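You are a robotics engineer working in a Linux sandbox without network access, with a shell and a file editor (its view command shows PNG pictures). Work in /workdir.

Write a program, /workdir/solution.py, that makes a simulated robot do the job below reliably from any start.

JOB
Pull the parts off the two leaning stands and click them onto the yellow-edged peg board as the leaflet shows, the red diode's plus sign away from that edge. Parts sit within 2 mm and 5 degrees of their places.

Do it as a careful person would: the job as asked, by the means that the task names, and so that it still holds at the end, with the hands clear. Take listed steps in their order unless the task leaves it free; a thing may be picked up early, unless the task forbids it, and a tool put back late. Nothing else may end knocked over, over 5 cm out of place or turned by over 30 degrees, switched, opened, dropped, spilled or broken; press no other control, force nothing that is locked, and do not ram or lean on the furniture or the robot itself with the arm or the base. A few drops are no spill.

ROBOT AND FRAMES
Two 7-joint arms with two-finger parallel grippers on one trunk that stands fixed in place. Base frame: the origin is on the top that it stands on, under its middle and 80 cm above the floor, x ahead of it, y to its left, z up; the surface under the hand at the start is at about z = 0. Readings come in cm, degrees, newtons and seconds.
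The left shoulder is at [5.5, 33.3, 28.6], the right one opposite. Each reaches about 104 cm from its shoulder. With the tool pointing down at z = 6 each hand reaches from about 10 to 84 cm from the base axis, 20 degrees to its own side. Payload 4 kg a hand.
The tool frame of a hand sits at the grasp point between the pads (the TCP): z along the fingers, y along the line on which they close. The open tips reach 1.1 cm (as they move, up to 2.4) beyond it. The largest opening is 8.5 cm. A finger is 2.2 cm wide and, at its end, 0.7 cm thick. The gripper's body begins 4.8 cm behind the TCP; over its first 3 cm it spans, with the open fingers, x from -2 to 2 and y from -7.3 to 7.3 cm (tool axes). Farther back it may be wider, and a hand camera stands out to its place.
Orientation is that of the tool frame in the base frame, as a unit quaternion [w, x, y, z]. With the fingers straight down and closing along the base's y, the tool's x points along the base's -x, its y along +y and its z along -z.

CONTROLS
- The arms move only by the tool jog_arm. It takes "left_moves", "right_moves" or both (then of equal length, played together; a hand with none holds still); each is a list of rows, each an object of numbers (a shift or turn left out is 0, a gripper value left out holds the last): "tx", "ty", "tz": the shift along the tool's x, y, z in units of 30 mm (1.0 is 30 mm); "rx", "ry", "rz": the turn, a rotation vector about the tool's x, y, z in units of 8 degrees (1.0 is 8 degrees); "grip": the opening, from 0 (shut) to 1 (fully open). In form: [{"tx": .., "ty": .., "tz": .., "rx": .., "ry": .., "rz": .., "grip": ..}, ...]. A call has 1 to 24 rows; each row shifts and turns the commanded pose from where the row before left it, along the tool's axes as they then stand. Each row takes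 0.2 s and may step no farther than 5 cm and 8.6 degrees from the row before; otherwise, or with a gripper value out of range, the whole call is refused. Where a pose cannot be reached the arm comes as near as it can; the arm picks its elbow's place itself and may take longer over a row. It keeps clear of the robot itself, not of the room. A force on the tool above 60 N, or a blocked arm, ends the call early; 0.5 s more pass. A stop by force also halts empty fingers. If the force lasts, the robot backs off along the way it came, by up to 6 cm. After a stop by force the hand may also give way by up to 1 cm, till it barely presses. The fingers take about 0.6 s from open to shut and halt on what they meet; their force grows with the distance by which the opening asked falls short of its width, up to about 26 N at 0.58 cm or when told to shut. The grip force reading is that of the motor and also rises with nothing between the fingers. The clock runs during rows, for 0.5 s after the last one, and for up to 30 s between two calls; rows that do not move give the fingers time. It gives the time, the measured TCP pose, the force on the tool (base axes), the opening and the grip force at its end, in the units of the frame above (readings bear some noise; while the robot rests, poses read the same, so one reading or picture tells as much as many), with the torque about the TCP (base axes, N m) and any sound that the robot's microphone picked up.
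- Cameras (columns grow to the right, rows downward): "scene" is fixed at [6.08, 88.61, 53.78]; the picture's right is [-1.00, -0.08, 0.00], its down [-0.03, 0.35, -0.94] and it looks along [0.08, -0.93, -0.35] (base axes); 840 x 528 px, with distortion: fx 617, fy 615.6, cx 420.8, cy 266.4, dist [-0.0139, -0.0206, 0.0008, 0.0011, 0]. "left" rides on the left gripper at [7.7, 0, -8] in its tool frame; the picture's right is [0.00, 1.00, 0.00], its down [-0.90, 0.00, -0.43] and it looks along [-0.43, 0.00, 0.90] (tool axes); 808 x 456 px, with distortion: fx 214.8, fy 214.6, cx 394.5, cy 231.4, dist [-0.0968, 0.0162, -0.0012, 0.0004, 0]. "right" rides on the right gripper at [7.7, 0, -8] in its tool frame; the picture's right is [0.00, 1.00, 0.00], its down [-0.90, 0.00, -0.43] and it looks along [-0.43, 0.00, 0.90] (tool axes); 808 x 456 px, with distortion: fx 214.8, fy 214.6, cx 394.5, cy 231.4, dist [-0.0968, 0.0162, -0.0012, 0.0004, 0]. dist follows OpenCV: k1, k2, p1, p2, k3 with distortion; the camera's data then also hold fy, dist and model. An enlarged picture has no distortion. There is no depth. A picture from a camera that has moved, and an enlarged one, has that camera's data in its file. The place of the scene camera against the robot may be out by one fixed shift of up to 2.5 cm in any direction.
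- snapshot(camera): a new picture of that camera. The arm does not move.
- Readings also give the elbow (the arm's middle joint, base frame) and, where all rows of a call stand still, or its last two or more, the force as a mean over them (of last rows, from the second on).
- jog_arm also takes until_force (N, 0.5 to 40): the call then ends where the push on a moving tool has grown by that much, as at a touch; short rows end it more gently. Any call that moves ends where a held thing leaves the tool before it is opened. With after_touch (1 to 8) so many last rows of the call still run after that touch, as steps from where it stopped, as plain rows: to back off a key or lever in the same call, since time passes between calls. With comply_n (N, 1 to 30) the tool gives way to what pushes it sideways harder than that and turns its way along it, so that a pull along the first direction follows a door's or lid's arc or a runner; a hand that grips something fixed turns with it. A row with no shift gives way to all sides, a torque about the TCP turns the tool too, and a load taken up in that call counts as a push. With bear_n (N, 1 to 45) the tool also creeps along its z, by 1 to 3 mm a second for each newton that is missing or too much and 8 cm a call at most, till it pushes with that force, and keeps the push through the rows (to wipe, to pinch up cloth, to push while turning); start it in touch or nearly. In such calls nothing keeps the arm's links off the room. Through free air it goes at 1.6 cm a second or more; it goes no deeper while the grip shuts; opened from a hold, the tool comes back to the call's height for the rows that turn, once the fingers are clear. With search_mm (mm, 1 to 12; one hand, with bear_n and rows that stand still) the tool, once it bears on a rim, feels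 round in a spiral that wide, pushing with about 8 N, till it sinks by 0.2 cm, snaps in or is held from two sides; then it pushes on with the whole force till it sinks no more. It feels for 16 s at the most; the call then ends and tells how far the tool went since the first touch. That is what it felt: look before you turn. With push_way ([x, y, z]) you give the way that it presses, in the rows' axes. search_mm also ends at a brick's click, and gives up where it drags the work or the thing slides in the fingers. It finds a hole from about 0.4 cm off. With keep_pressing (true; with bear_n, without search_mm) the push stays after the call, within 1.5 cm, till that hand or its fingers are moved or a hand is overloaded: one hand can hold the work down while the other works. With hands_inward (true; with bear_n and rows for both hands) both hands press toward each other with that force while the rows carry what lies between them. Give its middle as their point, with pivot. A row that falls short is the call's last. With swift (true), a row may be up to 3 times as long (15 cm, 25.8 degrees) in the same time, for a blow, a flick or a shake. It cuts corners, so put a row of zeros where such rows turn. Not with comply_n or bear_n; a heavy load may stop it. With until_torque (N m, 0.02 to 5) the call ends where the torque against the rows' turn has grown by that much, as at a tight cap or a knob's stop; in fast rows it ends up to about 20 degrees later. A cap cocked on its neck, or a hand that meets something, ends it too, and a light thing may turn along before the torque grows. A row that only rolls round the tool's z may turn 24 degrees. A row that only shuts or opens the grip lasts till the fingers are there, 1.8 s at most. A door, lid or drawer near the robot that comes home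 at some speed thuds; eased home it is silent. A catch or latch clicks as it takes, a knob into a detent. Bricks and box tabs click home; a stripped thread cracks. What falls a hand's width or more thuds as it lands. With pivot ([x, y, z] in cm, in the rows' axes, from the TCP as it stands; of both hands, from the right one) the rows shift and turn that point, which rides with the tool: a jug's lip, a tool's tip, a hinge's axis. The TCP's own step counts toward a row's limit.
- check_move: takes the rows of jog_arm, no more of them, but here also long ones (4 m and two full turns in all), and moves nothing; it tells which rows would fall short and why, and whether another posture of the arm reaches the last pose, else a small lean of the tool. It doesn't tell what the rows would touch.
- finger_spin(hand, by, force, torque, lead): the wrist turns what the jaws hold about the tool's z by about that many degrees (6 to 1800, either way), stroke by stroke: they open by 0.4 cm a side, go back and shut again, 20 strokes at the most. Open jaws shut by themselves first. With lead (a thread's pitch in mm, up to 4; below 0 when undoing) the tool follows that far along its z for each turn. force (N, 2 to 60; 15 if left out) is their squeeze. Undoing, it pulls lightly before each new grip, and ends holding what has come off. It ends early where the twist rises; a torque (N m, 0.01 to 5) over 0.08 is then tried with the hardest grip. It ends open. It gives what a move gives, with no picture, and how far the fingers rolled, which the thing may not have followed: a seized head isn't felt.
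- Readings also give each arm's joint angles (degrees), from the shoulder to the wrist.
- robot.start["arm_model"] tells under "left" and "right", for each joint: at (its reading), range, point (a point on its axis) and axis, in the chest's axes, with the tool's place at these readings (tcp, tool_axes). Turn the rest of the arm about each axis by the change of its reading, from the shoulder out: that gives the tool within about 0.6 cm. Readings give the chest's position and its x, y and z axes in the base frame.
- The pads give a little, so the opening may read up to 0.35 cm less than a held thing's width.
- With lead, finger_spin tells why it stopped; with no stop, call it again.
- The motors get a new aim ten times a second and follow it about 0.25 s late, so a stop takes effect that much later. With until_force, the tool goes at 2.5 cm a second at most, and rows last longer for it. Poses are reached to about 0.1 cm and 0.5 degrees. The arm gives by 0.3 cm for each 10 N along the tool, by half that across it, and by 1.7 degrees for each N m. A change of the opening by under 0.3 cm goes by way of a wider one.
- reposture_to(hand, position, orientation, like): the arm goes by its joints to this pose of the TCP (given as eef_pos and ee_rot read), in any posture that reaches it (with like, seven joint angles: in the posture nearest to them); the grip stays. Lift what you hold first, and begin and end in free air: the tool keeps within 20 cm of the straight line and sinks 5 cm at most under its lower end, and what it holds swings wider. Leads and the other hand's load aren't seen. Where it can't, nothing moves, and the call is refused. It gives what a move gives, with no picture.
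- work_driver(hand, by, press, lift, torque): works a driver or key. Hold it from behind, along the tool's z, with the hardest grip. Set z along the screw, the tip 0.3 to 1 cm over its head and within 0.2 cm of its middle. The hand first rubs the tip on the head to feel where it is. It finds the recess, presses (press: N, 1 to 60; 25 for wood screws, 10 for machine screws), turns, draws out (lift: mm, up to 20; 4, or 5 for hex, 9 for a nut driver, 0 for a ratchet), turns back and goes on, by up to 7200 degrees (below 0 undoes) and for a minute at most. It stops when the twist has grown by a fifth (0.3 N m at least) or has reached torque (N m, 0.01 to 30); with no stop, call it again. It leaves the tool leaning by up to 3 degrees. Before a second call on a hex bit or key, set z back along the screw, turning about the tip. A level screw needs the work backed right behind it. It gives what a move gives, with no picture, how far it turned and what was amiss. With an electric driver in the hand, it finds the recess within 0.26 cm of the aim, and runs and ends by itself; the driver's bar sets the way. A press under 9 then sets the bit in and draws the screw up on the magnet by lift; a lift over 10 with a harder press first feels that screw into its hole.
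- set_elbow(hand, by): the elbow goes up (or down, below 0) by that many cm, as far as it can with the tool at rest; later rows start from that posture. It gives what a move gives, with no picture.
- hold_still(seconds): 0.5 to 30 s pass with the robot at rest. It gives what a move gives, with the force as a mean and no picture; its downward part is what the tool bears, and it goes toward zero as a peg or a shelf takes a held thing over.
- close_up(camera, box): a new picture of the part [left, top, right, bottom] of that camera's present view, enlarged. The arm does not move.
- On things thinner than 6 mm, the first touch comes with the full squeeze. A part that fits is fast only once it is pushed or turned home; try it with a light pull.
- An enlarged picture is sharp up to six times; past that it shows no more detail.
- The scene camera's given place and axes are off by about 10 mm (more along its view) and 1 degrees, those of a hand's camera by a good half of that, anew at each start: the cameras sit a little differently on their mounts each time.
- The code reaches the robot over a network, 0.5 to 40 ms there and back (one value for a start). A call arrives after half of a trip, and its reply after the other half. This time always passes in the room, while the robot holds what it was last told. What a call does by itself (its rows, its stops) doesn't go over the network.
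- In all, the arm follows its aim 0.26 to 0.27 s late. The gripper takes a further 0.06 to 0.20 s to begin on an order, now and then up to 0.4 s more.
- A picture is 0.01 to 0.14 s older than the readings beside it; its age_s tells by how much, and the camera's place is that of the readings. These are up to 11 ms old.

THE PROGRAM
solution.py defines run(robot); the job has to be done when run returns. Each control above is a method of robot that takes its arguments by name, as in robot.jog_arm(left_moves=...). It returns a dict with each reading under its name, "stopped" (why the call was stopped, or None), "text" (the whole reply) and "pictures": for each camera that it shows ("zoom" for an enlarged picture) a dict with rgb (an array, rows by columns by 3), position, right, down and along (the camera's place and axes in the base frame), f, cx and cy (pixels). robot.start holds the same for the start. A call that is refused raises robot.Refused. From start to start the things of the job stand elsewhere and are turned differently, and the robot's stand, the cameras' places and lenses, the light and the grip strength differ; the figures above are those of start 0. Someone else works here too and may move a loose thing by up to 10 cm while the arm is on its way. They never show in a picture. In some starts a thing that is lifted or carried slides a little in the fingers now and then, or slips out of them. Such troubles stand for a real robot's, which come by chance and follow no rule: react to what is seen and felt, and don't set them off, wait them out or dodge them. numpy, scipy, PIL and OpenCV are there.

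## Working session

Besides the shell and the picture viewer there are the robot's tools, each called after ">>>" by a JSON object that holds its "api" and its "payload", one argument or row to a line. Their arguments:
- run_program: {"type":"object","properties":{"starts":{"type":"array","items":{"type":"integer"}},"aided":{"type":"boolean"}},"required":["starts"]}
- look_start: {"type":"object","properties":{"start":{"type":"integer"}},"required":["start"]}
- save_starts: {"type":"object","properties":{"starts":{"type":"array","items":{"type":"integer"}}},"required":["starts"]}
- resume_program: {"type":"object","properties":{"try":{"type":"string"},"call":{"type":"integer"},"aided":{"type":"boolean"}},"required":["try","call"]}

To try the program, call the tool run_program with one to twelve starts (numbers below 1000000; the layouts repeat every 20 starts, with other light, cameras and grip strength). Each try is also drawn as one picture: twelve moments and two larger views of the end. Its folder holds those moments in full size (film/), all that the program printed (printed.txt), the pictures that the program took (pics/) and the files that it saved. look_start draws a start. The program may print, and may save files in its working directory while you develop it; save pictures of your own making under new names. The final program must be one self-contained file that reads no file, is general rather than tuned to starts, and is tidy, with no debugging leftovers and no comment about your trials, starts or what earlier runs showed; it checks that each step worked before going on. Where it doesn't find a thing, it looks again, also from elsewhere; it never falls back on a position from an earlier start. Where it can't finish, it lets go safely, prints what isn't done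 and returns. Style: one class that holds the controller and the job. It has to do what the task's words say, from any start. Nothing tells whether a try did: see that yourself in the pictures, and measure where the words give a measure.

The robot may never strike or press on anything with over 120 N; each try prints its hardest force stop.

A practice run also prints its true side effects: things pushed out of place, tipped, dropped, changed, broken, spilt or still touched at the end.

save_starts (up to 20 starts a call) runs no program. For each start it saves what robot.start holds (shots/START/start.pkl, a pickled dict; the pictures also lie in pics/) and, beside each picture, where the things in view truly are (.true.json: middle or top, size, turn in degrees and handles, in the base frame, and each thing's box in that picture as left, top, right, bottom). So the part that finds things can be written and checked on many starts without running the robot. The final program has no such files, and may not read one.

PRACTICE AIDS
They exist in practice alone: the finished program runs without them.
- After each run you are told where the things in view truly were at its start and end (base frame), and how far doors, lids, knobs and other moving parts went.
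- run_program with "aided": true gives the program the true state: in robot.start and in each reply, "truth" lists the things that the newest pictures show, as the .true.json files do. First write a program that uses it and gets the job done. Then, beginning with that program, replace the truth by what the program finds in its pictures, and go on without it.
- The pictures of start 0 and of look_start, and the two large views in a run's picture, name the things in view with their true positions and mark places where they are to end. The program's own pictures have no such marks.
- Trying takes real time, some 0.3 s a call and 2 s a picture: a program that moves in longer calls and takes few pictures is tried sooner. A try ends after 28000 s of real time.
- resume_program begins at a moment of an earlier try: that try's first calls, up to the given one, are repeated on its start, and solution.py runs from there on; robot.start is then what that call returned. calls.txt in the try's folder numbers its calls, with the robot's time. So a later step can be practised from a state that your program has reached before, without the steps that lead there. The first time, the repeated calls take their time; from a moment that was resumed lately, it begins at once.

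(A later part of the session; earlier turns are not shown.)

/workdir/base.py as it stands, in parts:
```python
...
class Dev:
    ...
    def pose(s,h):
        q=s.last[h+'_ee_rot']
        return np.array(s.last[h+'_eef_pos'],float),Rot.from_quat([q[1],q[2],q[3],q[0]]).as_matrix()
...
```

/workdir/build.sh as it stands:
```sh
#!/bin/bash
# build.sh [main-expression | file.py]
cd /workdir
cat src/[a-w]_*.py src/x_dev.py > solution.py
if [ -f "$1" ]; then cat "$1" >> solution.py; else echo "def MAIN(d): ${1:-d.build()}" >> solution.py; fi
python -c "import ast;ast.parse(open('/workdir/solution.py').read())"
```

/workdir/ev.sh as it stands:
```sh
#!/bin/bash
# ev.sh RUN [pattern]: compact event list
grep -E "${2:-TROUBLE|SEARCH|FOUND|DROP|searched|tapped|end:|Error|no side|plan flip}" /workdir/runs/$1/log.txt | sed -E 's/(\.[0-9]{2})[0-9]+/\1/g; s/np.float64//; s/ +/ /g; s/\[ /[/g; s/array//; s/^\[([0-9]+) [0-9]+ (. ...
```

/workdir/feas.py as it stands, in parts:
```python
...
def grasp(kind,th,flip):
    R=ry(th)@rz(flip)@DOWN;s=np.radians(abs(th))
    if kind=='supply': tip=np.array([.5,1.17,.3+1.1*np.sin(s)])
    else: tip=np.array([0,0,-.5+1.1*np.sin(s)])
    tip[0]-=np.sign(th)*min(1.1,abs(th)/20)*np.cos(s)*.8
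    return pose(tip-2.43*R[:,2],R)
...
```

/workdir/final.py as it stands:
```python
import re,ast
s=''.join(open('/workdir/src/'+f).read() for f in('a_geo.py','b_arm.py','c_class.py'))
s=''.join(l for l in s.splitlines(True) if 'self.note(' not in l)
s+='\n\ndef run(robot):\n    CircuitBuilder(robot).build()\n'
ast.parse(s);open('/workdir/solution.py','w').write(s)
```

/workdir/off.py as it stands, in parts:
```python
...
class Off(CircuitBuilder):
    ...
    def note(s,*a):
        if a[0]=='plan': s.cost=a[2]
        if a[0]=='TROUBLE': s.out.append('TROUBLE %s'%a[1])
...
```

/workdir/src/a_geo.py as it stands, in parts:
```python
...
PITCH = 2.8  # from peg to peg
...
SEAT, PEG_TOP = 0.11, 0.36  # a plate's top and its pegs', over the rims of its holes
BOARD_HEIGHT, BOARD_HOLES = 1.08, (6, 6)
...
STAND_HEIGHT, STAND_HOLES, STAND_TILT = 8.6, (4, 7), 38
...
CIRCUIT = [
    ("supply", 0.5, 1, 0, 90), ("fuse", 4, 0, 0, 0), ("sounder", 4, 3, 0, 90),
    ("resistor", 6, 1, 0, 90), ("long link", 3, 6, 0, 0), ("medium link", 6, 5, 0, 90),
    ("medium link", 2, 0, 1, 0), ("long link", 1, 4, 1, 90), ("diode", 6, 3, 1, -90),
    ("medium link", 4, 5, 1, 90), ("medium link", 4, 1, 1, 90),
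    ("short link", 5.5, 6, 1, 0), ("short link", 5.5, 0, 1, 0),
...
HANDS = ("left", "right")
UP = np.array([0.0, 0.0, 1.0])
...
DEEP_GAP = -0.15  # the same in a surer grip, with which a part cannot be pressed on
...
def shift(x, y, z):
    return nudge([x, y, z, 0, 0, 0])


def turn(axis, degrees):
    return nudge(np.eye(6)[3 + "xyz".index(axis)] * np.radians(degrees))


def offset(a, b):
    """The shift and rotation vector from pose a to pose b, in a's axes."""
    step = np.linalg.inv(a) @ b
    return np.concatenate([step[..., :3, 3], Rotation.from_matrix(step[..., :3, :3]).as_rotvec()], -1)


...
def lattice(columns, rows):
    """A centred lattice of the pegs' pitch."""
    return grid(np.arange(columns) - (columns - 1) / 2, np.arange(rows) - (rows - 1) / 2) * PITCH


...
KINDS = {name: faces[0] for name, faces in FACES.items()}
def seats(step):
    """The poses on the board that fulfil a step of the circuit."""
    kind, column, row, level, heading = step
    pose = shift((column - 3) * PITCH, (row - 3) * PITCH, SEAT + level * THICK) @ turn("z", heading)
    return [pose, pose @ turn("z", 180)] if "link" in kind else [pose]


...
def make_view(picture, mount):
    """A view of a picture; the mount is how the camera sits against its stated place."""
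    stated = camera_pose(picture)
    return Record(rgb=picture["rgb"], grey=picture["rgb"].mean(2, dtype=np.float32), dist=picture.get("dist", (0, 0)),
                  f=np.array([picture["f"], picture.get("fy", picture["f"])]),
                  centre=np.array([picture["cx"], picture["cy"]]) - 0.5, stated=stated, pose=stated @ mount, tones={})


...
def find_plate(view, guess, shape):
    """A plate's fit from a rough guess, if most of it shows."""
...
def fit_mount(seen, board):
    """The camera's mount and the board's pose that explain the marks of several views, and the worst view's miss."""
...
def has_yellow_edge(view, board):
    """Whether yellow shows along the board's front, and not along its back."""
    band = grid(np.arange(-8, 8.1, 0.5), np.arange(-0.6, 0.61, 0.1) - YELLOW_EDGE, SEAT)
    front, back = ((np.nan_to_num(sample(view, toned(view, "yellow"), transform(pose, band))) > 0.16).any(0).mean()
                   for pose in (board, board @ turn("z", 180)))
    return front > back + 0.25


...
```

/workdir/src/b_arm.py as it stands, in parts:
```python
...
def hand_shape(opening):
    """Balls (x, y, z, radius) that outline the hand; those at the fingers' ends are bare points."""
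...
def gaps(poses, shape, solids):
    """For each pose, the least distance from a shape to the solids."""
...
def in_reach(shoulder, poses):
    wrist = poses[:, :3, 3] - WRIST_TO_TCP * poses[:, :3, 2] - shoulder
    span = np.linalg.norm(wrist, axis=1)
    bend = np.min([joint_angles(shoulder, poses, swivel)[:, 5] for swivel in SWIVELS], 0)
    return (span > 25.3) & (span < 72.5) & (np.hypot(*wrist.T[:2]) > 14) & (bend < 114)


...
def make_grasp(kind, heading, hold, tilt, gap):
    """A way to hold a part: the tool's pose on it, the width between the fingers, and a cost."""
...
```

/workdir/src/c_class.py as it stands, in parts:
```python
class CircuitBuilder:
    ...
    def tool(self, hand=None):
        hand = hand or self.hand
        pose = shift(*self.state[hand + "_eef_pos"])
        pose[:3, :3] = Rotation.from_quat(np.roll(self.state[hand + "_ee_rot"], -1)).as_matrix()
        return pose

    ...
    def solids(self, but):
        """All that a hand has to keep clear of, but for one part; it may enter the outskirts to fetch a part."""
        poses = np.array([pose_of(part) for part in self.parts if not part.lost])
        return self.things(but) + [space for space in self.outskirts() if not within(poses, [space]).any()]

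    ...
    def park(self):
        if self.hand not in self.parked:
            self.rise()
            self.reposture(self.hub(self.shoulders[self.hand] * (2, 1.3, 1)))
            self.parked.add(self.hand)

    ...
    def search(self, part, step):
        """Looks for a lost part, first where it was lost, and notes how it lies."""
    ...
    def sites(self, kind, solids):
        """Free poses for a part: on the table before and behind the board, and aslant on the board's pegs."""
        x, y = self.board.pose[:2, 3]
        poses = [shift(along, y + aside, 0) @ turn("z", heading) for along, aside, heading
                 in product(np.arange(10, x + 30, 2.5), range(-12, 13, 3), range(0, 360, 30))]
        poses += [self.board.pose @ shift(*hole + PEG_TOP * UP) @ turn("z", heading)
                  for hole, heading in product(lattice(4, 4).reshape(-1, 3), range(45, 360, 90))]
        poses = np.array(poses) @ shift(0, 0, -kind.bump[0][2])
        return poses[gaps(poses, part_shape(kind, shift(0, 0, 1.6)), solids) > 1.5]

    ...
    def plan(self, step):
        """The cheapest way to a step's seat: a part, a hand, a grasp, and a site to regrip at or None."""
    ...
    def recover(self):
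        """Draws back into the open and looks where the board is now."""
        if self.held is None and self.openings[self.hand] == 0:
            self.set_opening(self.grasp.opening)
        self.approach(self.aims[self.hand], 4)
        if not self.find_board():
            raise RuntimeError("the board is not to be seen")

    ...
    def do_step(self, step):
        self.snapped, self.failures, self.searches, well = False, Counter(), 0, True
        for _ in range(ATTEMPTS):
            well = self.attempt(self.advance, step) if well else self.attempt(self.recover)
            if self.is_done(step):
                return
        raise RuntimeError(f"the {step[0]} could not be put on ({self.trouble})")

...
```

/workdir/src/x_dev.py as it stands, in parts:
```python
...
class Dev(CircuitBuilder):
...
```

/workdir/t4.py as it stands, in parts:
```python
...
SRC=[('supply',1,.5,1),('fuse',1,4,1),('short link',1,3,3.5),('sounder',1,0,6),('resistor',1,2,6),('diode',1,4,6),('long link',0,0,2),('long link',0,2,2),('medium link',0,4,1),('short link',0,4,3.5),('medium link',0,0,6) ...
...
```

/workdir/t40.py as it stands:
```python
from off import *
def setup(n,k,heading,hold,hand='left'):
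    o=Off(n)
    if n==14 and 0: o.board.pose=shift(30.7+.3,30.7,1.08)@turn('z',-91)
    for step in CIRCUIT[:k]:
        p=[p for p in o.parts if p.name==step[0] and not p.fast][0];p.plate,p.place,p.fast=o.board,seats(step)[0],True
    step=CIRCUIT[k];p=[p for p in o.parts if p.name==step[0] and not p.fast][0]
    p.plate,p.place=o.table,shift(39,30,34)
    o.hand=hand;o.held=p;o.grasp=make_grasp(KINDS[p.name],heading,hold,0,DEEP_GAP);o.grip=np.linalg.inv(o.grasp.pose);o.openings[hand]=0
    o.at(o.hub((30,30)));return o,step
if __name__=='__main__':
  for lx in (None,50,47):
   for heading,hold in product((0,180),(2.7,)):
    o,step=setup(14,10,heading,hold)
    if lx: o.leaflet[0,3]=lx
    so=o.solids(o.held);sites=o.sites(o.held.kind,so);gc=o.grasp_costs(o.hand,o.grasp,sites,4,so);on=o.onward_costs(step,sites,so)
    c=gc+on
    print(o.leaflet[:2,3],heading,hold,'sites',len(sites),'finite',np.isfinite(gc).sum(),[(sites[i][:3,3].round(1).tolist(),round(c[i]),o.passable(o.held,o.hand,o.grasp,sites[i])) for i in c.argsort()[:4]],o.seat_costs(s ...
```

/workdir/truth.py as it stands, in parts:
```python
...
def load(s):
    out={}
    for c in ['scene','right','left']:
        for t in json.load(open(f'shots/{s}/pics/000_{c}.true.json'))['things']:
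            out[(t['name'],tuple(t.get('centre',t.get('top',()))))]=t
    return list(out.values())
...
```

```bash
cd /workdir; sed -i 's/round(c\[i\])/np.round(c[i])/; s/for lx in (None,50,47)/for lx in (44.78,)/' t40.py; timeout 200 python t40.py;  python - <<'E'
from t40 import *
o,step=setup(14,10,0,2.7);o.leaflet[0,3]=44.78
so=o.solids(o.held);sites=o.sites(o.held.kind,so)
print([tuple(s[:3,3].round(1).tolist()) for s in sites][:60])
print(o.board.pose[:3,3],[s.pose[:3,3] for s in o.stands])
for hand in HANDS:
  T=sites@o.grasp.pose
  print(hand,in_reach(o.shoulders[hand],T).sum(),gaps(T,hand_shape(o.grasp.opening),so).round(1)[:40])
E
```

```text
[44.78 36.76] 0 2.7 sites 214 finite 0 [([10.0, 18.8, 0.0], np.float64(inf), False), ([10.0, 18.8, 0.0], np.float64(inf), False), ([10.0, 18.8, 0.0], np.float64(inf), False), ([10.0, 18.8, 0.0], np.float64(inf), False)] [inf inf]
[44.78 36.76] 180 2.7 sites 214 finite 0 [([10.0, 18.8, 0.0], np.float64(inf), False), ([10.0, 18.8, 0.0], np.float64(inf), False), ([10.0, 18.8, 0.0], np.float64(inf), False), ([10.0, 18.8, 0.0], np.float64(inf), False)] [inf inf]
[(10.0, 18.8, 0.0), (10.0, 18.8, 0.0), (10.0, 18.8, 0.0), (10.0, 18.8, 0.0), (10.0, 18.8, 0.0), (10.0, 18.8, 0.0), (10.0, 18.8, 0.0), (10.0, 18.8, 0.0), (10.0, 18.8, 0.0), (10.0, 18.8, 0.0), (10.0, 18.8, 0.0), (10.0, 18.8, 0.0), (10.0, 21.8, 0.0), (10.0, 21.8, 0.0), (10.0, 21.8, 0.0), (10.0, 21.8, 0.0), (10.0, 21.8, 0.0), (10.0, 21.8, 0.0), (10.0, 21.8, 0.0), (10.0, 21.8, 0.0), (10.0, 21.8, 0.0), (10.0, 21.8, 0.0), (10.0, 21.8, 0.0), (10.0, 21.8, 0.0), (10.0, 24.8, 0.0), (10.0, 24.8, 0.0), (10.0, 24.8, 0.0), (10.0, 24.8, 0.0), (10.0, 24.8, 0.0), (10.0, 24.8, 0.0), (10.0, 39.8, 0.0), (10.0, 39.8, 0.0), (10.0, 42.8, 0.0), (10.0, 42.8, 0.0), (10.0, 42.8, 0.0), (10.0, 42.8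, 0.0), (10.0, 42.8, 0.0), (10.0, 42.8, 0.0), (10.0, 42.8, 0.0), (10.0, 42.8, 0.0), (10.0, 42.8, 0.0), (10.0, 42.8, 0.0), (10.0, 42.8, 0.0), (10.0, 42.8, 0.0), (12.5, 18.8, 0.0), (12.5, 18.8, 0.0), (12.5, 18.8, 0.0), (12.5, 18.8, 0.0), (12.5, 18.8, 0.0), (12.5, 18.8, 0.0), (12.5, 18.8, 0.0), (12.5, 18.8, 0.0), (12.5, 18.8, 0.0), (12.5, 18.8, 0.0), (12.5, 18.8, 0.0), (12.5, 18.8, 0.0), (12.5, 21.8, 0.0), (12.5, 21.8, 0.0), (12.5, 21.8, 0.0), (12.5, 21.8, 0.0)]
[31.25 30.8   1.08] [array([30.03, 11.01,  8.6 ]), array([27.55, 52.  ,  8.6 ])]
left 0 [-0.1 -0.1 -0.1 -0.1 -0.1 -0.1 -0.1 -0.1 -0.1 -0.1 -0.1 -0.1 -0.1 -0.1 -1.  -1.2 -1.7 -0.5 -0.6 -0.1 -0.1 -0.9 -0.9 -0.1 -2.1 -2.6 -3.8 -3.6 -2.  -2.4 -3.4 -3.4 -0.5 -1.3 -2.2 -2.1 -1.1 -0.4 -2.
 -1.5]
right 164 [-0.1 -0.1 -0.1 -0.1 -0.1 -0.1 -0.1 -0.1 -0.1 -0.1 -0.1 -0.1 -0.1 -0.1 -1.  -1.2 -1.7 -0.5 -0.6 -0.1 -0.1 -0.9 -0.9 -0.1 -2.1 -2.6 -3.8 -3.6 -2.  -2.4 -3.4 -3.4 -0.5 -1.3 -2.2 -2.1 -1.1 -0.4 -2.
 -1.5]
```

```bash
cd /workdir; grep -hE "\] plan \(" runs/03[2-6]_*/log.txt | grep -E "\] \[" | sed -E 's/.*\] \[ *([-0-9.]+) +([-0-9.]+) +([-0-9.]+) .*/\3/' | awk '{k=($1>0.5)?"board":"table";c[k]++} END{for(k in c)print k,c[k]}'
cp src/c_class.py c_v1.py; python - <<'E'
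def sub(f,a,b):
    s=open(f).read(); assert s.count(a)==1,(f,a,s.count(a)); open(f,'w').write(s.replace(a,b))
c='src/c_class.py'
sub(c,'''"""Free poses for a part: on the table before and behind the board, and aslant on the board's pegs."""''',
'''"""Free poses for a part: on the table before and behind the board, aslant on its pegs, or between them."""''')
sub(c,'''        poses += [self.board.pose @ shift(*hole + PEG_TOP * UP) @ turn("z", heading)
                  for hole, heading in product(lattice(4, 4).reshape(-1, 3), range(45, 360, 90))]
''','''        lies = [(PEG_TOP, 45)] + [(SEAT, 0)] * int(kind.half[1] < PITCH / 2)
        poses += [self.board.pose @ shift(*hole + height * UP) @ turn("z", heading + slant) for hole, heading,
                  (height, slant) in product(lattice(4, 4).reshape(-1, 3), range(0, 360, 90), lies)]
''')
E
cat > t41.py <<'E'
from t40 import *
import re
for n in map(int,sys.argv[1:]):
  out=[]
  for k,hold in product((8,10,12),(1,-1)):
    h=hold*(1.35 if k==12 else 2.7)
    o,step=setup(n,k,0,h)
    for f in glob.glob('runs/03[56]_start%d/log.txt'%(120+n)):
        v=[float(x) for x in re.search(r'LEAFLET \[(.*?)\]',open(f).read()).group(1).split()];o.leaflet=shift(*v[:3])@turn('z',v[3])@turn('x',62)
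    try:
        site=o.plan(step)[3];out.append('%d:%s=%d'%(k,'seat' if site is None else 'T' if site[2,3]<.5 else 'between' if site[2,3]<1.3 else 'aslant',o.cost))
    except RuntimeError: out.append('%d:NONE'%k)
  print(n,*out,flush=True)
E
(timeout 150 python t41.py 14 1 3 > o1.txt 2>&1 &); timeout 150 python t41.py 11 15 4 2>&1; sleep 3; cat o1.txt
```

```text
table 44
board 4
11 8:between=251 8:between=267 10:T=159 10:T=157 12:aslant=153 12:aslant=152
15 8:T=97 8:T=94 10:T=107 10:T=104 12:T=115 12:T=114
4 8:T=113 8:T=114 10:T=104 10:T=105 12:T=110 12:T=109
14 8:between=232 8:between=219 10:between=217 10:between=205 12:aslant=155 12:aslant=154
1 8:between=193 8:between=192 10:between=205 10:between=204 12:aslant=191 12:aslant=191
3 8:between=210 8:between=197 10:between=220 10:between=209 12:aslant=156 12:aslant=156
```

```bash
cd /workdir; python - <<'E'
def sub(f,a,b):
    s=open(f).read(); assert s.count(a)==1,(f,a,s.count(a)); open(f,'w').write(s.replace(a,b))
sub('src/c_class.py','''        lies = [(PEG_TOP, 45)] + [(SEAT, 0)] * int(kind.half[1] < PITCH / 2)
        poses += [self.board.pose @ shift(*hole + height * UP) @ turn("z", heading + slant) for hole, heading,
                  (height, slant) in product(lattice(4, 4).reshape(-1, 3), range(0, 360, 90), lies)]
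''','''        lies = [shift(0, 0, PEG_TOP) @ turn("z", 45)] + [shift(0, 0, SEAT)] * int(kind.half[1] < PITCH / 2)
        poses += [self.board.pose @ shift(*hole) @ turn("z", heading) @ lie
                  for hole, heading, lie in product(lattice(4, 4).reshape(-1, 3), range(0, 360, 90), lies)]
''')
E
sed -n 676,683p runs/038_start214/calls.txt; cat > t42.py <<'E'
from off import *
D='runs/038_start214/pics/';F=sorted([f for f in os.listdir(D) if f.endswith('png')],key=lambda f:int(f.split('_')[0]))
o=Off(14);M={}
for hand in HANDS:
    seen=[]
    for a,b in zip(F,F[1:]):
        if 'zoom' in a and hand in b and int(b.split('_')[0])<140:
            p=json.load(open(D+a[:-3]+'json'));p['rgb']=cv2.imread(D+a)[...,::-1].copy();v=make_view(p,np.eye(4))
            fit=find_plate(v,o.board.pose,BOARD_HOLES)
            if fit and has_yellow_edge(v,fit.pose): seen.append((None,v.stated,fit.marks));last=fit.pose
    M[hand],board,miss=fit_mount(seen,last);print(hand,len(seen),miss,offset(np.eye(4),M[hand]),board[:3,3])
pickle.dump(dict(mounts=M,board=board,stands=[s.pose for s in o.stands],src=SRC),open('st214.pkl','wb'))
E
python t42.py; cat > e10.py <<'E'
def run(robot):
    S=pickle.load(open('/workdir/st214.pkl','rb'))
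    d=Dev(robot,pickle.load(open('/workdir/shots/214/start.pkl','rb')));d.aims={h:d.tool(h) for h in HANDS}
    d.mounts=S['mounts'];d.board.pose=S['board'];d.stands=[Record(pose=p,holes=STAND_HOLES,views=[]) for p in S['stands']]
    d.leaflet=shift(44.78,30.85,0)@turn('z',-87)@turn('x',62);d.hands=HANDS;d.hand='left';d.parked={'right'}
    d.parts=[Record(name=s[0],kind=KINDS[s[0]],plate=d.board,place=seats(s)[0],fast=True,lost=False) for s in CIRCUIT[:10]]
    d.parts+=[Record(name=n,kind=KINDS[n],plate=d.stands[si],place=shift((c-2)*PITCH,(r-3.5)*PITCH,SEAT)@turn('z',90),fast=False,lost=False) for n,si,c,r in S['src'] if n=='short link']
    k=KINDS['medium link'];d.grasp=max((make_grasp(k,0,h,0,DEEP_GAP) for h in(2.7,-2.7)),key=lambda g:np.linalg.inv(g.pose)[0,3]);d.grip=np.linalg.inv(d.grasp.pose)
    d.held=Record(name='medium link',kind=k,plate=d.table,place=d.tool()@d.grip,fast=False,lost=False);d.parts.append(d.held)
    d.openings={'left':0,'right':d.state['right_opening']}
    try:
        d.recover();d.do_step(CIRCUIT[10]);d.park()
    except BaseException: print(traceback.format_exc()[-600:])
    d.note('end:')
E
./build.sh e10.py
```

```text
676 1061.8 s jog_arm
677 1062.9 s jog_arm
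678 1067.1 s jog_arm
679 1072.7 s reposture_to
680 1073.5 s check_move
681 1075.8 s jog_arm
682 1075.9 s snapshot
683 1076.0 s close_up
left 5 0.014361449283742576 [ 0.1  -0.67 -0.36 -0.    0.01 -0.  ] [31.1  30.8   1.09]
right 4 0.01148204797969327 [ 0.11  0.74 -0.42  0.    0.01 -0.  ] [31.15 30.89  1.13]
```

>>> {"api": "save_starts", "payload": {
  "starts": [214]
}}

```text
shots/214: start.pkl, pics/000_scene.true.json, pics/000_right.true.json, pics/000_left.true.json
```

>>> {"api": "resume_program", "payload": {
  "try": "038_start214",
  "call": 679,
  "aided": false
}}

```text
start 214: the program ran to its end; ended at 1246 s after 88 calls; force stops 0; side effects: none; picture: runs/040_start214/film.png
truly, at the start (base frame, cm): yellow-edged peg board middle [30.9, 30.8, 0.8], turned -90.0 degrees; supply block middle [21.2, 56.3, 5.4], turned -90.0 degrees; fuse card middle [21.6, 46.5, 4.8], turned 0.0 degrees; sounder card middle [32.7, 57.6, 13.5], turned 0.0 degrees; resistor card middle [32.6, 52.0, 13.5], turned 0.0 degrees; long link middle [26.9, 16.9, 6.5], turned -6.0 degrees; medium link middle [35.6, 16.0, 13.4], turned -6.0 degrees; diode card middle [32.6, 46.4, 13.5], turned 0.0 degrees; long link middle [26.3, 11.4, 6.5], turned -6.0 degrees; medium link middle [35.0, 10.4, 13.4], turned -6.0 degrees; medium link middle [23.5, 6.0, 4.8], turned -6.0 degrees; medium link middle [34.5, 4.9, 13.4], turned -6.0 degrees; short link middle [27.1, 49.2, 9.1], turned 0.0 degrees; short link middle [29.0, 5.4, 9.1], turned -6.0 degrees; link stand middle [29.9, 11.0, 7.8], turned -96.0 degrees; red diode module middle [59.3, -11.4, 15.3], turned 180.0 degrees
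truly, at the end (base frame, cm): yellow-edged peg board middle [30.7, 30.7, 0.8], turned -91.0 degrees; supply block middle [25.6, 37.8, 2.5], turned -91.0 degrees; fuse card middle [22.6, 28.0, 1.7], turned -91.0 degrees; sounder card middle [31.0, 27.9, 1.8], turned -1.0 degrees; resistor card middle [25.3, 22.4, 1.8], turned -1.0 degrees; long link middle [33.9, 36.2, 2.4], turned 179.0 degrees; medium link middle [22.7, 33.6, 2.4], turned -91.0 degrees; diode card middle [30.9, 22.3, 2.5], turned 179.0 degrees; long link middle [39.4, 30.5, 1.7], turned -91.0 degrees; medium link middle [36.5, 22.2, 1.7], turned -1.0 degrees; medium link middle [36.6, 27.8, 2.4], turned 179.0 degrees; medium link middle [25.4, 28.0, 2.4], turned -2.0 degrees; short link middle [27.1, 49.2, 9.1], turned 0.0 degrees; short link middle [29.0, 5.4, 9.1], turned -6.0 degrees; fan middle [28.5, 75.6, 4.0], turned to -0.0 degrees (shut 0.0, open 360.0); three-stud link middle [25.7, 67.2, 1.6], turned -90.0 degrees
truly, parts that move: fan turns from 0 (shut) to 360 (open) degrees: -0 at the start, -0 to -0 on the way, -0 at the end; slide switch slides from 0 (shut) to 6 (open) mm: 0 at the start, 0 to 0 on the way, 0 at the end
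```

```bash
cd /workdir; python final.py; cp solution.py final_v2.py; diff final_v1.py solution.py; awk 'length>120' solution.py; ./ev.sh 040_start214 "plan|TROUBLE|down|FOUND|closed|pressed|end:" 150
```

```text
1212c1212
<         """Free poses for a part: on the table before and behind the board, and aslant on the board's pegs."""
---
>         """Free poses for a part: on the table before and behind the board, aslant on its pegs, or between them."""
1216,1217c1216,1218
<         poses += [self.board.pose @ shift(*hole + PEG_TOP * UP) @ turn("z", heading)
<                   for hole, heading in product(lattice(4, 4).reshape(-1, 3), range(45, 360, 90))]
---
>         lies = [shift(0, 0, PEG_TOP) @ turn("z", 45)] + [shift(0, 0, SEAT)] * int(kind.half[1] < PITCH / 2)
>         poses += [self.board.pose @ shift(*hole) @ turn("z", heading) @ lie
>                   for hole, heading, lie in product(lattice(4, 4).reshape(-1, 3), range(0, 360, 90), lies)]
4l plan ('medium link', 4, 1, 1, 90) 218 left (0, 2.7, 0) [39.18 30.49 33.66 -163.19 2.21 44.53] [29.54 32.21 1.29 -1.09 -0.33 -0.16]
13l down [-0.04 -0.08 -0.02 -0.07 -0.05 0.38]
49l FOUND 0.97 0 [29.55 32.11 1.04 -0.97 0.06 4.36] None
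49l plan ('medium link', 4, 1, 1, 90) 21 right (270, 0, 0) [29.55 32.11 1.04 -0.97 0.06 2.62] 
69r closed 7.0 6.96 [0.7, 0.6, 1.4]
78r pressed [0.13 -0.02 0.07 0.04 -0.56 -0.05] [0.3, -0.9, -0.5] True
88r end:
```

>>> {"api": "run_program", "payload": {
  "starts": [230,231,232,233,234,235,236,237,238,239],
  "aided": false
}}

```text
start 230: the program ran to its end; ended at 1763 s after 1083 calls; force stops 0; side effects: none; picture: runs/041_start230/film.png
truly, at the start (base frame, cm): yellow-edged peg board middle [30.2, 6.8, 0.8], turned -91.0 degrees; supply block middle [27.5, 30.8, 5.4], turned -91.0 degrees; fuse card middle [27.8, 21.0, 4.8], turned -1.0 degrees; sounder card middle [39.1, 31.9, 13.5], turned -1.0 degrees; resistor card middle [38.9, 26.3, 13.5], turned -1.0 degrees; long link middle [28.3, -9.2, 6.5], turned 9.0 degrees; medium link middle [37.1, -7.8, 13.4], turned 9.0 degrees; diode card middle [38.8, 20.7, 13.5], turned -1.0 degrees; long link middle [29.2, -14.7, 6.5], turned 9.0 degrees; medium link middle [37.9, -13.3, 13.4], turned 9.0 degrees; medium link middle [27.9, -20.6, 4.8], turned 9.0 degrees; medium link middle [38.8, -18.8, 13.4], turned 9.0 degrees; short link middle [33.4, 23.6, 9.1], turned -1.0 degrees; short link middle [33.4, -19.7, 9.1], turned 9.0 degrees; link stand middle [32.8, -14.1, 7.8], turned -81.0 degrees; module stand middle [33.8, 26.4, 7.8], turned -91.0 degrees
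truly, at the end (base frame, cm): yellow-edged peg board middle [30.1, 6.8, 0.8], turned -91.0 degrees; supply block middle [25.0, 13.9, 2.5], turned -91.0 degrees; fuse card middle [22.0, 4.1, 1.7], turned -91.0 degrees; sounder card middle [30.4, 4.0, 1.8], turned -1.0 degrees; resistor card middle [24.7, -1.5, 1.8], turned -1.0 degrees; long link middle [33.3, 12.3, 2.4], turned 179.0 degrees; medium link middle [35.9, -1.7, 1.7], turned -2.0 degrees; diode card middle [30.3, -1.6, 2.5], turned 179.0 degrees; long link middle [38.9, 6.6, 1.7], turned 89.0 degrees; medium link middle [22.1, 9.7, 2.4], turned 89.0 degrees; medium link middle [24.8, 4.1, 2.4], turned 179.0 degrees; medium link middle [36.0, 3.9, 2.4], turned 179.0 degrees; short link middle [35.0, 25.0, 9.2], turned 3.0 degrees; short link middle [38.8, -0.4, 2.4], turned 89.0 degrees; battery block middle [27.9, 63.2, 1.6], turned -90.0 degrees; fan switch module middle [25.1, 59.0, 1.6], turned -90.0 degrees
truly, parts that move: fan switch slides from 0 (shut) to 6 (open) mm: 0 at the start, 0 to 0 on the way, 0 at the end
Stopped: the short link could not be put on (no short link can be brought to its seat). Not on the board: short link.

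start 231: the program ran to its end; ended at 977 s after 603 calls; force stops 0; side effects: none; picture: runs/041_start231/film.png
truly, at the start (base frame, cm): yellow-edged peg board middle [29.0, 29.1, 0.8], turned -91.0 degrees; supply block middle [24.3, 57.9, 5.4], turned -98.0 degrees; fuse card middle [23.5, 48.2, 4.8], turned -8.0 degrees; sounder card middle [35.9, 57.8, 13.5], turned -8.0 degrees; resistor card middle [35.1, 52.3, 13.5], turned -8.0 degrees; long link middle [21.0, 14.4, 6.5], turned 4.0 degrees; medium link middle [29.8, 15.0, 13.4], turned 4.0 degrees; diode card middle [34.4, 46.7, 13.5], turned -8.0 degrees; long link middle [21.4, 8.8, 6.5], turned 4.0 degrees; medium link middle [30.2, 9.4, 13.4], turned 4.0 degrees; medium link middle [19.6, 3.1, 4.8], turned 4.0 degrees; medium link middle [30.6, 3.8, 13.4], turned 4.0 degrees; short link middle [29.3, 50.2, 9.1], turned -8.0 degrees; short link middle [25.1, 3.4, 9.1], turned 4.0 degrees; link stand middle [25.1, 9.0, 7.8], turned -86.0 degrees; module stand middle [30.1, 52.9, 7.8], turned -98.0 degrees
truly, at the end (base frame, cm): yellow-edged peg board middle [29.0, 29.0, 0.8], turned -91.0 degrees; supply block middle [23.9, 36.1, 2.5], turned -91.0 degrees; fuse card middle [20.9, 26.4, 1.7], turned -91.0 degrees; sounder card middle [29.3, 26.2, 1.8], turned -1.0 degrees; resistor card middle [23.6, 20.7, 1.8], turned -1.0 degrees; long link middle [37.8, 28.9, 1.7], turned -91.0 degrees; medium link middle [34.8, 20.5, 1.7], turned -1.0 degrees; diode card middle [29.2, 20.6, 2.5], turned 179.0 degrees; long link middle [32.3, 34.6, 2.4], turned 179.0 degrees; medium link middle [21.0, 32.0, 2.4], turned -91.0 degrees; medium link middle [23.7, 26.3, 2.4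], turned -1.0 degrees; medium link middle [34.9, 26.1, 2.4], turned 179.0 degrees; short link middle [20.8, 22.2, 2.4], turned -91.0 degrees; short link middle [37.6, 21.9, 2.4], turned -91.0 degrees; fan middle [28.5, 75.6, 4.0], turned to -0.0 degrees (shut 0.0, open 360.0); three-stud link middle [25.7, 67.2, 1.6], turned -90.0 degrees
truly, parts that move: fan turns from 0 (shut) to 360 (open) degrees: -0 at the start, -0 to -0 on the way, -0 at the end; slide switch slides from 0 (shut) to 6 (open) mm: 0 at the start, 0 to 0 on the way, 0 at the end

start 232: the program ran to its end; ended at 818 s after 543 calls; force stops 0; side effects: none; picture: runs/041_start232/film.png
truly, at the start (base frame, cm): yellow-edged peg board middle [35.8, 9.4, 0.8], turned -91.0 degrees; supply block middle [16.3, 33.3, 5.4], turned -89.0 degrees; fuse card middle [16.9, 23.5, 4.8], turned 1.0 degrees; sounder card middle [27.7, 34.9, 13.5], turned 1.0 degrees; resistor card middle [27.8, 29.3, 13.5], turned 1.0 degrees; long link middle [23.5, -10.4, 6.5], turned 8.0 degrees; medium link middle [32.3, -9.1, 13.4], turned 8.0 degrees; diode card middle [27.9, 23.7, 13.5], turned 1.0 degrees; long link middle [24.3, -15.9, 6.5], turned 8.0 degrees; medium link middle [33.1, -14.6, 13.4], turned 8.0 degrees; medium link middle [22.9, -21.8, 4.8], turned 8.0 degrees; medium link middle [33.8, -20.2, 13.4], turned 8.0 degrees; short link middle [22.4, 26.4, 9.1], turned 1.0 degrees; short link middle [28.4, -21.0, 9.1], turned 8.0 degrees; module stand middle [22.7, 29.2, 7.8], turned -89.0 degrees; three-stud link middle [52.5, 43.0, 0.9], turned -93.0 degrees
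truly, at the end (base frame, cm): yellow-edged peg board middle [35.8, 9.4, 0.8], turned -91.0 degrees; supply block middle [30.7, 16.5, 2.5], turned -91.0 degrees; fuse card middle [27.7, 6.8, 1.7], turned -92.0 degrees; sounder card middle [36.1, 6.6, 1.8], turned -1.0 degrees; resistor card middle [30.3, 1.1, 1.8], turned -1.0 degrees; long link middle [44.5, 9.2, 1.7], turned 89.0 degrees; medium link middle [41.5, 0.9, 1.7], turned 179.0 degrees; diode card middle [35.9, 1.0, 2.5], turned 179.0 degrees; long link middle [39.1, 14.9, 2.4], turned 178.0 degrees; medium link middle [27.8, 12.4, 2.4], turned 89.0 degrees; medium link middle [30.5, 6.7, 2.4], turned -1.0 degrees; medium link middle [41.7, 6.4, 2.4], turned 179.0 degrees; short link middle [27.5, 2.6, 2.4], turned 89.0 degrees; short link middle [44.3, 2.2, 2.4], turned 88.0 degrees; battery block middle [27.9, 63.2, 1.6], turned -90.0 degrees; fan switch module middle [25.1, 59.0, 1.6], turned -90.0 degrees
truly, parts that move: fan switch slides from 0 (shut) to 6 (open) mm: 0 at the start, 0 to 0 on the way, 0 at the end

start 233: the program ran to its end; ended at 726 s after 507 calls; force stops 0; side effects: none; picture: runs/041_start233/film.png
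truly, at the start (base frame, cm): yellow-edged peg board middle [31.2, 8.0, 0.8], turned -84.0 degrees; supply block middle [28.8, 33.3, 5.4], turned -93.0 degrees; fuse card middle [28.9, 23.5, 4.8], turned -3.0 degrees; sounder card middle [40.4, 34.2, 13.5], turned -3.0 degrees; resistor card middle [40.1, 28.6, 13.5], turned -3.0 degrees; long link middle [34.0, -7.2, 6.5], turned -2.0 degrees; medium link middle [42.8, -7.5, 13.4], turned -2.0 degrees; diode card middle [39.9, 23.0, 13.5], turned -3.0 degrees; long link middle [33.8, -12.8, 6.5], turned -2.0 degrees; medium link middle [42.6, -13.1, 13.4], turned -2.0 degrees; medium link middle [31.5, -18.4, 4.8], turned -2.0 degrees; medium link middle [42.5, -18.7, 13.4], turned -2.0 degrees; short link middle [34.5, 26.0, 9.1], turned -3.0 degrees; short link middle [37.0, -18.5, 9.1], turned -2.0 degrees; link stand middle [37.5, -12.9, 7.8], turned -92.0 degrees; module stand middle [35.0, 28.8, 7.8], turned -93.0 degrees
truly, at the end (base frame, cm): yellow-edged peg board middle [31.2, 7.9, 0.8], turned -84.0 degrees; supply block middle [25.2, 14.4, 2.5], turned -84.0 degrees; fuse card middle [23.4, 4.4, 1.7], turned -84.0 degrees; sounder card middle [31.8, 5.2, 1.8], turned 6.0 degrees; resistor card middle [26.7, -0.9, 1.8], turned 5.0 degrees; long link middle [39.8, 8.8, 1.7], turned -85.0 degrees; medium link middle [37.9, 0.2, 1.7], turned 5.0 degrees; diode card middle [32.3, -0.4, 2.5], turned -174.0 degrees; long link middle [33.7, 13.8, 2.4], turned -175.0 degrees; medium link middle [22.8, 9.9, 2.4], turned -84.0 degrees; medium link middle [37.3, 5.7, 2.4], turned -175.0 degrees; medium link middle [26.2, 4.6, 2.4], turned -175.0 degrees; short link middle [23.8, 0.2, 2.4], turned -85.0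 degrees; short link middle [40.5, 1.8, 2.4], turned -84.0 degrees; fan switch middle [25.1, 59.3, 2.4], slid to 0.0 (shut 0.0, open 0.6); battery block middle [27.9, 63.2, 1.6], turned -90.0 degrees
truly, parts that move: fan switch slides from 0 (shut) to 6 (open) mm: 0 at the start, 0 to 0 on the way, 0 at the end

start 234: the program ran to its end; ended at 1019 s after 626 calls; force stops 0; side effects: none; picture: runs/041_start234/film.png
truly, at the start (base frame, cm): yellow-edged peg board middle [30.9, 30.8, 0.8], turned -90.0 degrees; supply block middle [21.2, 56.3, 5.4], turned -90.0 degrees; fuse card middle [21.6, 46.5, 4.8], turned 0.0 degrees; sounder card middle [32.7, 57.6, 13.5], turned 0.0 degrees; resistor card middle [32.6, 52.0, 13.5], turned 0.0 degrees; long link middle [26.9, 16.9, 6.5], turned -6.0 degrees; medium link middle [35.6, 16.0, 13.4], turned -6.0 degrees; diode card middle [32.6, 46.4, 13.5], turned 0.0 degrees; long link middle [26.3, 11.4, 6.5], turned -6.0 degrees; medium link middle [35.0, 10.4, 13.4], turned -6.0 degrees; medium link middle [23.5, 6.0, 4.8], turned -6.0 degrees; medium link middle [34.5, 4.9, 13.4], turned -6.0 degrees; short link middle [27.1, 49.2, 9.1], turned 0.0 degrees; short link middle [29.0, 5.4, 9.1], turned -6.0 degrees; link stand middle [29.9, 11.0, 7.8], turned -96.0 degrees; red diode module middle [59.3, -11.4, 15.3], turned 180.0 degrees
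truly, at the end (base frame, cm): yellow-edged peg board middle [30.9, 30.9, 0.8], turned -90.0 degrees; supply block middle [25.7, 37.9, 2.5], turned -91.0 degrees; fuse card middle [22.8, 28.1, 1.7], turned -90.0 degrees; sounder card middle [31.2, 28.1, 1.8], turned 0.0 degrees; resistor card middle [25.5, 22.5, 1.8], turned 0.0 degrees; long link middle [34.1, 36.4, 2.4], turned 179.0 degrees; medium link middle [22.8, 33.7, 2.4], turned -91.0 degrees; diode card middle [31.1, 22.5, 2.5], turned 179.0 degrees; long link middle [39.6, 30.8, 1.7], turned -91.0 degrees; medium link middle [36.7, 22.4, 1.7], turned -1.0 degrees; medium link middle [36.8, 28.0, 2.4], turned 179.0 degrees; medium link middle [25.6, 28.1, 2.4], turned 179.0 degrees; short link middle [22.7, 23.9, 2.4], turned -90.0 degrees; short link middle [39.5, 23.8, 2.4], turned -91.0 degrees; fan middle [28.5, 75.6, 4.0], turned to -0.0 degrees (shut 0.0, open 360.0); three-stud link middle [25.7, 67.2, 1.6], turned -90.0 degrees
truly, parts that move: fan turns from 0 (shut) to 360 (open) degrees: -0 at the start, -0 to -0 on the way, -0 at the end

start 235: the program ran to its end; ended at 1037 s after 614 calls; force stops 0; side effects: none; picture: runs/041_start235/film.png
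truly, at the start (base frame, cm): yellow-edged peg board middle [22.5, 31.3, 0.8], turned -90.0 degrees; supply block middle [19.6, 55.7, 5.4], turned -95.0 degrees; fuse card middle [19.2, 45.9, 4.8], turned -5.0 degrees; sounder card middle [31.2, 56.1, 13.5], turned -5.0 degrees; resistor card middle [30.7, 50.5, 13.5], turned -5.0 degrees; long link middle [26.1, 15.1, 6.5], turned 8.0 degrees; medium link middle [34.8, 16.3, 13.4], turned 8.0 degrees; diode card middle [30.2, 44.9, 13.5], turned -5.0 degrees; long link middle [26.9, 9.5, 6.5], turned 8.0 degrees; medium link middle [35.6, 10.7, 13.4], turned 8.0 degrees; medium link middle [25.5, 3.7, 4.8], turned 8.0 degrees; medium link middle [36.4, 5.2, 13.4], turned 8.0 degrees; short link middle [25.0, 48.2, 9.1], turned -5.0 degrees; short link middle [30.9, 4.4, 9.1], turned 8.0 degrees; link stand middle [30.5, 10.0, 7.8], turned -82.0 degrees; red diode module middle [54.3, -11.4, 15.3], turned 180.0 degrees
truly, at the end (base frame, cm): yellow-edged peg board middle [22.6, 31.3, 0.8], turned -90.0 degrees; supply block middle [17.3, 38.3, 2.5], turned -90.0 degrees; fuse card middle [14.5, 28.5, 1.7], turned -90.0 degrees; sounder card middle [22.9, 28.5, 1.8], turned 0.0 degrees; resistor card middle [17.3, 22.9, 1.8], turned 0.0 degrees; long link middle [31.3, 31.3, 1.7], turned -90.0 degrees; medium link middle [28.5, 22.9, 1.7], turned 0.0 degrees; diode card middle [22.9, 22.9, 2.5], turned -180.0 degrees; long link middle [25.7, 36.9, 2.4], turned -179.0 degrees; medium link middle [28.5, 28.5, 2.4], turned -180.0 degrees; medium link middle [14.5, 34.1, 2.4], turned -90.0 degrees; medium link middle [17.3, 28.5, 2.4], turned -180.0 degrees; short link middle [14.5, 24.3, 2.4], turned -90.0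 degrees; short link middle [31.3, 24.3, 2.4], turned -90.0 degrees; fan middle [23.5, 75.6, 4.0], turned to -0.0 degrees (shut 0.0, open 360.0); three-stud link middle [20.7, 67.2, 1.6], turned -90.0 degrees
truly, parts that move: slide switch slides from 0 (shut) to 6 (open) mm: 0 at the start, 0 to 0 on the way, 0 at the end; fan turns from 0 (shut) to 360 (open) degrees: -0 at the start, -0 to -0 on the way, -0 at the end

start 236: the program ran to its end; ended at 799 s after 542 calls; force stops 0; side effects: none; picture: runs/041_start236/film.png
truly, at the start (base frame, cm): yellow-edged peg board middle [34.7, 7.4, 0.8], turned -92.0 degrees; supply block middle [21.8, 33.3, 5.4], turned -94.0 degrees; fuse card middle [21.7, 23.5, 4.8], turned -4.0 degrees; sounder card middle [33.4, 34.0, 13.5], turned -4.0 degrees; resistor card middle [33.0, 28.4, 13.5], turned -4.0 degrees; long link middle [34.0, -8.2, 6.5], turned 0.0 degrees; medium link middle [42.8, -8.2, 13.4], turned 0.0 degrees; diode card middle [32.7, 22.8, 13.5], turned -4.0 degrees; long link middle [34.0, -13.8, 6.5], turned 0.0 degrees; medium link middle [42.8, -13.8, 13.4], turned 0.0 degrees; medium link middle [31.8, -19.4, 4.8], turned 0.0 degrees; medium link middle [42.8, -19.4, 13.4], turned 0.0 degrees; short link middle [27.4, 25.9, 9.1], turned -4.0 degrees; short link middle [37.3, -19.4, 9.1], turned 0.0 degrees; link stand middle [37.7, -13.8, 7.8], turned -90.0 degrees; module stand middle [27.9, 28.7, 7.8], turned -94.0 degrees
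truly, at the end (base frame, cm): yellow-edged peg board middle [34.7, 7.4, 0.8], turned -92.0 degrees; supply block middle [29.7, 14.6, 2.5], turned -93.0 degrees; fuse card middle [26.6, 4.9, 1.7], turned -92.0 degrees; sounder card middle [35.0, 4.6, 1.8], turned -2.0 degrees; resistor card middle [29.1, -0.8, 1.8], turned -2.0 degrees; long link middle [38.1, 12.9, 2.4], turned 178.0 degrees; medium link middle [40.6, 4.4, 2.4], turned 178.0 degrees; diode card middle [34.7, -1.0, 2.5], turned 178.0 degrees; long link middle [43.5, 7.1, 1.7], turned 88.0 degrees; medium link middle [29.4, 4.8, 2.4], turned 178.0 degrees; medium link middle [26.8, 10.5, 2.4], turned 88.0 degrees; medium link middle [40.3, -1.2, 1.7], turned -2.0 degrees; short link middle [26.4, 0.7, 2.4], turned 88.0 degrees; short link middle [43.2, 0.1, 2.4], turned -93.0 degrees; battery block middle [27.9, 63.2, 1.6], turned -90.0 degrees; fan switch module middle [25.1, 59.0, 1.6], turned -90.0 degrees
truly, parts that move: fan turns from 0 (shut) to 360 (open) degrees: -0 at the start, -0 to -0 on the way, -0 at the end; fan switch slides from 0 (shut) to 6 (open) mm: 0 at the start, 0 to 0 on the way, 0 at the end

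start 237: the program ran to its end; ended at 739 s after 500 calls; force stops 0; side effects: none; picture: runs/041_start237/film.png
truly, at the start (base frame, cm): yellow-edged peg board middle [30.5, 5.0, 0.8], turned -92.0 degrees; supply block middle [20.0, 29.8, 5.4], turned -84.0 degrees; fuse card middle [21.5, 20.1, 4.8], turned 6.0 degrees; sounder card middle [31.3, 32.4, 13.5], turned 6.0 degrees; resistor card middle [31.9, 26.8, 13.5], turned 6.0 degrees; long link middle [32.5, -10.2, 6.5], turned 3.0 degrees; medium link middle [41.3, -9.7, 13.4], turned 3.0 degrees; diode card middle [32.5, 21.2, 13.5], turned 6.0 degrees; long link middle [32.8, -15.8, 6.5], turned 3.0 degrees; medium link middle [41.6, -15.3, 13.4], turned 3.0 degrees; medium link middle [30.9, -21.5, 4.8], turned 3.0 degrees; medium link middle [41.9, -20.9, 13.4], turned 3.0 degrees; short link middle [26.7, 23.4, 9.1], turned 6.0 degrees; short link middle [36.4, -21.2, 9.1], turned 3.0 degrees; link stand middle [36.5, -15.6, 7.8], turned -87.0 degrees; three-stud link middle [52.5, 43.0, 0.9], turned -93.0 degrees
truly, at the end (base frame, cm): yellow-edged peg board middle [30.6, 5.0, 0.8], turned -91.0 degrees; supply block middle [25.5, 12.1, 2.5], turned -92.0 degrees; fuse card middle [22.4, 2.4, 1.7], turned -91.0 degrees; sounder card middle [30.8, 2.2, 1.8], turned -2.0 degrees; resistor card middle [25.1, -3.3, 1.8], turned -2.0 degrees; long link middle [33.8, 10.5, 2.4], turned 178.0 degrees; medium link middle [22.6, 8.0, 2.4], turned 89.0 degrees; diode card middle [30.7, -3.4, 2.5], turned 179.0 degrees; long link middle [39.3, 4.7, 1.7], turned 88.0 degrees; medium link middle [36.4, 2.0, 2.4], turned 179.0 degrees; medium link middle [25.2, 2.3,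 2.4], turned 179.0 degrees; medium link middle [36.3, -3.6, 1.7], turned -1.0 degrees; short link middle [22.3, -1.8, 2.4], turned -91.0 degrees; short link middle [39.1, -2.3, 2.4], turned -92.0 degrees; fan switch middle [25.1, 59.3, 2.4], slid to 0.0 (shut 0.0, open 0.6); battery block middle [27.9, 63.2, 1.6], turned -90.0 degrees
truly, parts that move: fan turns from 0 (shut) to 360 (open) degrees: -0 at the start, -0 to -0 on the way, -0 at the end; fan switch slides from 0 (shut) to 6 (open) mm: 0 at the start, 0 to 0 on the way, 0 at the end

start 238: the program ran to its end; ended at 813 s after 515 calls; force stops 0; side effects: none; picture: runs/041_start238/film.png
truly, at the start (base frame, cm): yellow-edged peg board middle [32.1, 5.4, 0.8], turned -93.0 degrees; supply block middle [24.4, 31.8, 5.4], turned -97.0 degrees; fuse card middle [23.7, 22.1, 4.8], turned -7.0 degrees; sounder card middle [35.9, 31.8, 13.5], turned -7.0 degrees; resistor card middle [35.2, 26.3, 13.5], turned -7.0 degrees; long link middle [27.4, -9.5, 6.5], turned 5.0 degrees; medium link middle [36.1, -8.8, 13.4], turned 5.0 degrees; diode card middle [34.6, 20.7, 13.5], turned -7.0 degrees; long link middle [27.8, -15.1, 6.5], turned 5.0 degrees; medium link middle [36.6, -14.4, 13.4], turned 5.0 degrees; medium link middle [26.1, -20.8, 4.8], turned 5.0 degrees; medium link middle [37.1, -19.9, 13.4], turned 5.0 degrees; short link middle [29.5, 24.2, 9.1], turned -7.0 degrees; short link middle [31.6, -20.4, 9.1], turned 5.0 degrees; module stand middle [30.2, 26.9, 7.8], turned -97.0 degrees; link stand middle [31.5, -14.8, 7.8], turned -85.0 degrees
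truly, at the end (base frame, cm): yellow-edged peg board middle [32.2, 5.6, 0.8], turned -93.0 degrees; supply block middle [27.2, 12.9, 2.5], turned -93.0 degrees; fuse card middle [24.0, 3.2, 1.7], turned -93.0 degrees; sounder card middle [32.4, 2.8, 1.8], turned -3.0 degrees; resistor card middle [26.5, -2.5, 1.8], turned -2.0 degrees; long link middle [35.5, 11.1, 2.4], turned 177.0 degrees; medium link middle [24.2, 8.8, 2.4], turned 87.0 degrees; diode card middle [32.1, -2.8, 2.5], turned 178.0 degrees; long link middle [40.9, 5.2, 1.7], turned 87.0 degrees; medium link middle [37.9, 2.6, 2.4], turned 177.0 degrees; medium link middle [26.8, 3.1, 2.4], turned 177.0 degrees; medium link middle [37.7, -3.0, 1.7], turned -3.0 degrees; short link middle [23.8, -1.0, 2.4], turned -93.0 degrees; short link middle [40.5, -1.8, 2.4], turned 87.0 degrees; fan switch middle [25.1, 59.3, 2.4], slid to 0.0 (shut 0.0, open 0.6); battery block middle [27.9, 63.2, 1.6], turned -90.0 degrees
truly, parts that move: fan switch slides from 0 (shut) to 6 (open) mm: 0 at the start, 0 to 0 on the way, 0 at the end

start 239: the program ran to its end; ended at 1031 s after 660 calls; force stops 0; side effects: none; picture: runs/041_start239/film.png
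truly, at the start (base frame, cm): yellow-edged peg board middle [32.5, 6.3, 0.8], turned -90.0 degrees; supply block middle [26.1, 30.4, 5.4], turned -90.0 degrees; fuse card middle [26.6, 20.6, 4.8], turned 0.0 degrees; sounder card middle [37.6, 31.7, 13.5], turned 0.0 degrees; resistor card middle [37.6, 26.1, 13.5], turned 0.0 degrees; long link middle [18.3, -7.7, 6.5], turned -1.0 degrees; medium link middle [27.1, -7.8, 13.4], turned -1.0 degrees; diode card middle [37.6, 20.5, 13.5], turned 0.0 degrees; long link middle [18.2, -13.3, 6.5], turned -1.0 degrees; medium link middle [27.1, -13.4, 13.4], turned -1.0 degrees; medium link middle [16.0, -18.9, 4.8], turned -1.0 degrees; medium link middle [27.0, -19.0, 13.4], turned -1.0 degrees; short link middle [32.1, 23.4, 9.1], turned 0.0 degrees; short link middle [21.5, -19.0, 9.1], turned -1.0 degrees; link stand middle [21.9, -13.4, 7.8], turned -91.0 degrees; module stand middle [32.5, 26.2, 7.8], turned -90.0 degrees
truly, at the end (base frame, cm): yellow-edged peg board middle [32.5, 6.2, 0.8], turned -90.0 degrees; supply block middle [27.2, 13.2, 2.5], turned -90.0 degrees; fuse card middle [24.4, 3.4, 1.7], turned -90.0 degrees; sounder card middle [32.8, 3.4, 1.8], turned 0.0 degrees; resistor card middle [27.2, -2.2, 1.8], turned 0.0 degrees; long link middle [41.2, 6.2, 1.7], turned -90.0 degrees; medium link middle [38.4, -2.2, 1.7], turned 180.0 degrees; diode card middle [32.8, -2.2, 2.5], turned -180.0 degrees; long link middle [35.6, 11.8, 2.4], turned 180.0 degrees; medium link middle [38.4, 3.4, 2.4], turned -1.0 degrees; medium link middle [24.4, 9.0, 2.4], turned 90.0 degrees; medium link middle [27.2, 3.4, 2.4], turned 180.0 degrees; short link middle [24.4, -0.8, 2.4], turned -90.0 degrees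; short link middle [41.2, -0.8, 2.4], turned 90.0 degrees; fan switch middle [25.1, 59.3, 2.4], slid to 0.0 (shut 0.0, open 0.6); battery block middle [27.9, 63.2, 1.6], turned -90.0 degrees
truly, parts that move: fan switch slides from 0 (shut) to 6 (open) mm: 0 at the start, 0 to 0 on the way, 0 at the end
```

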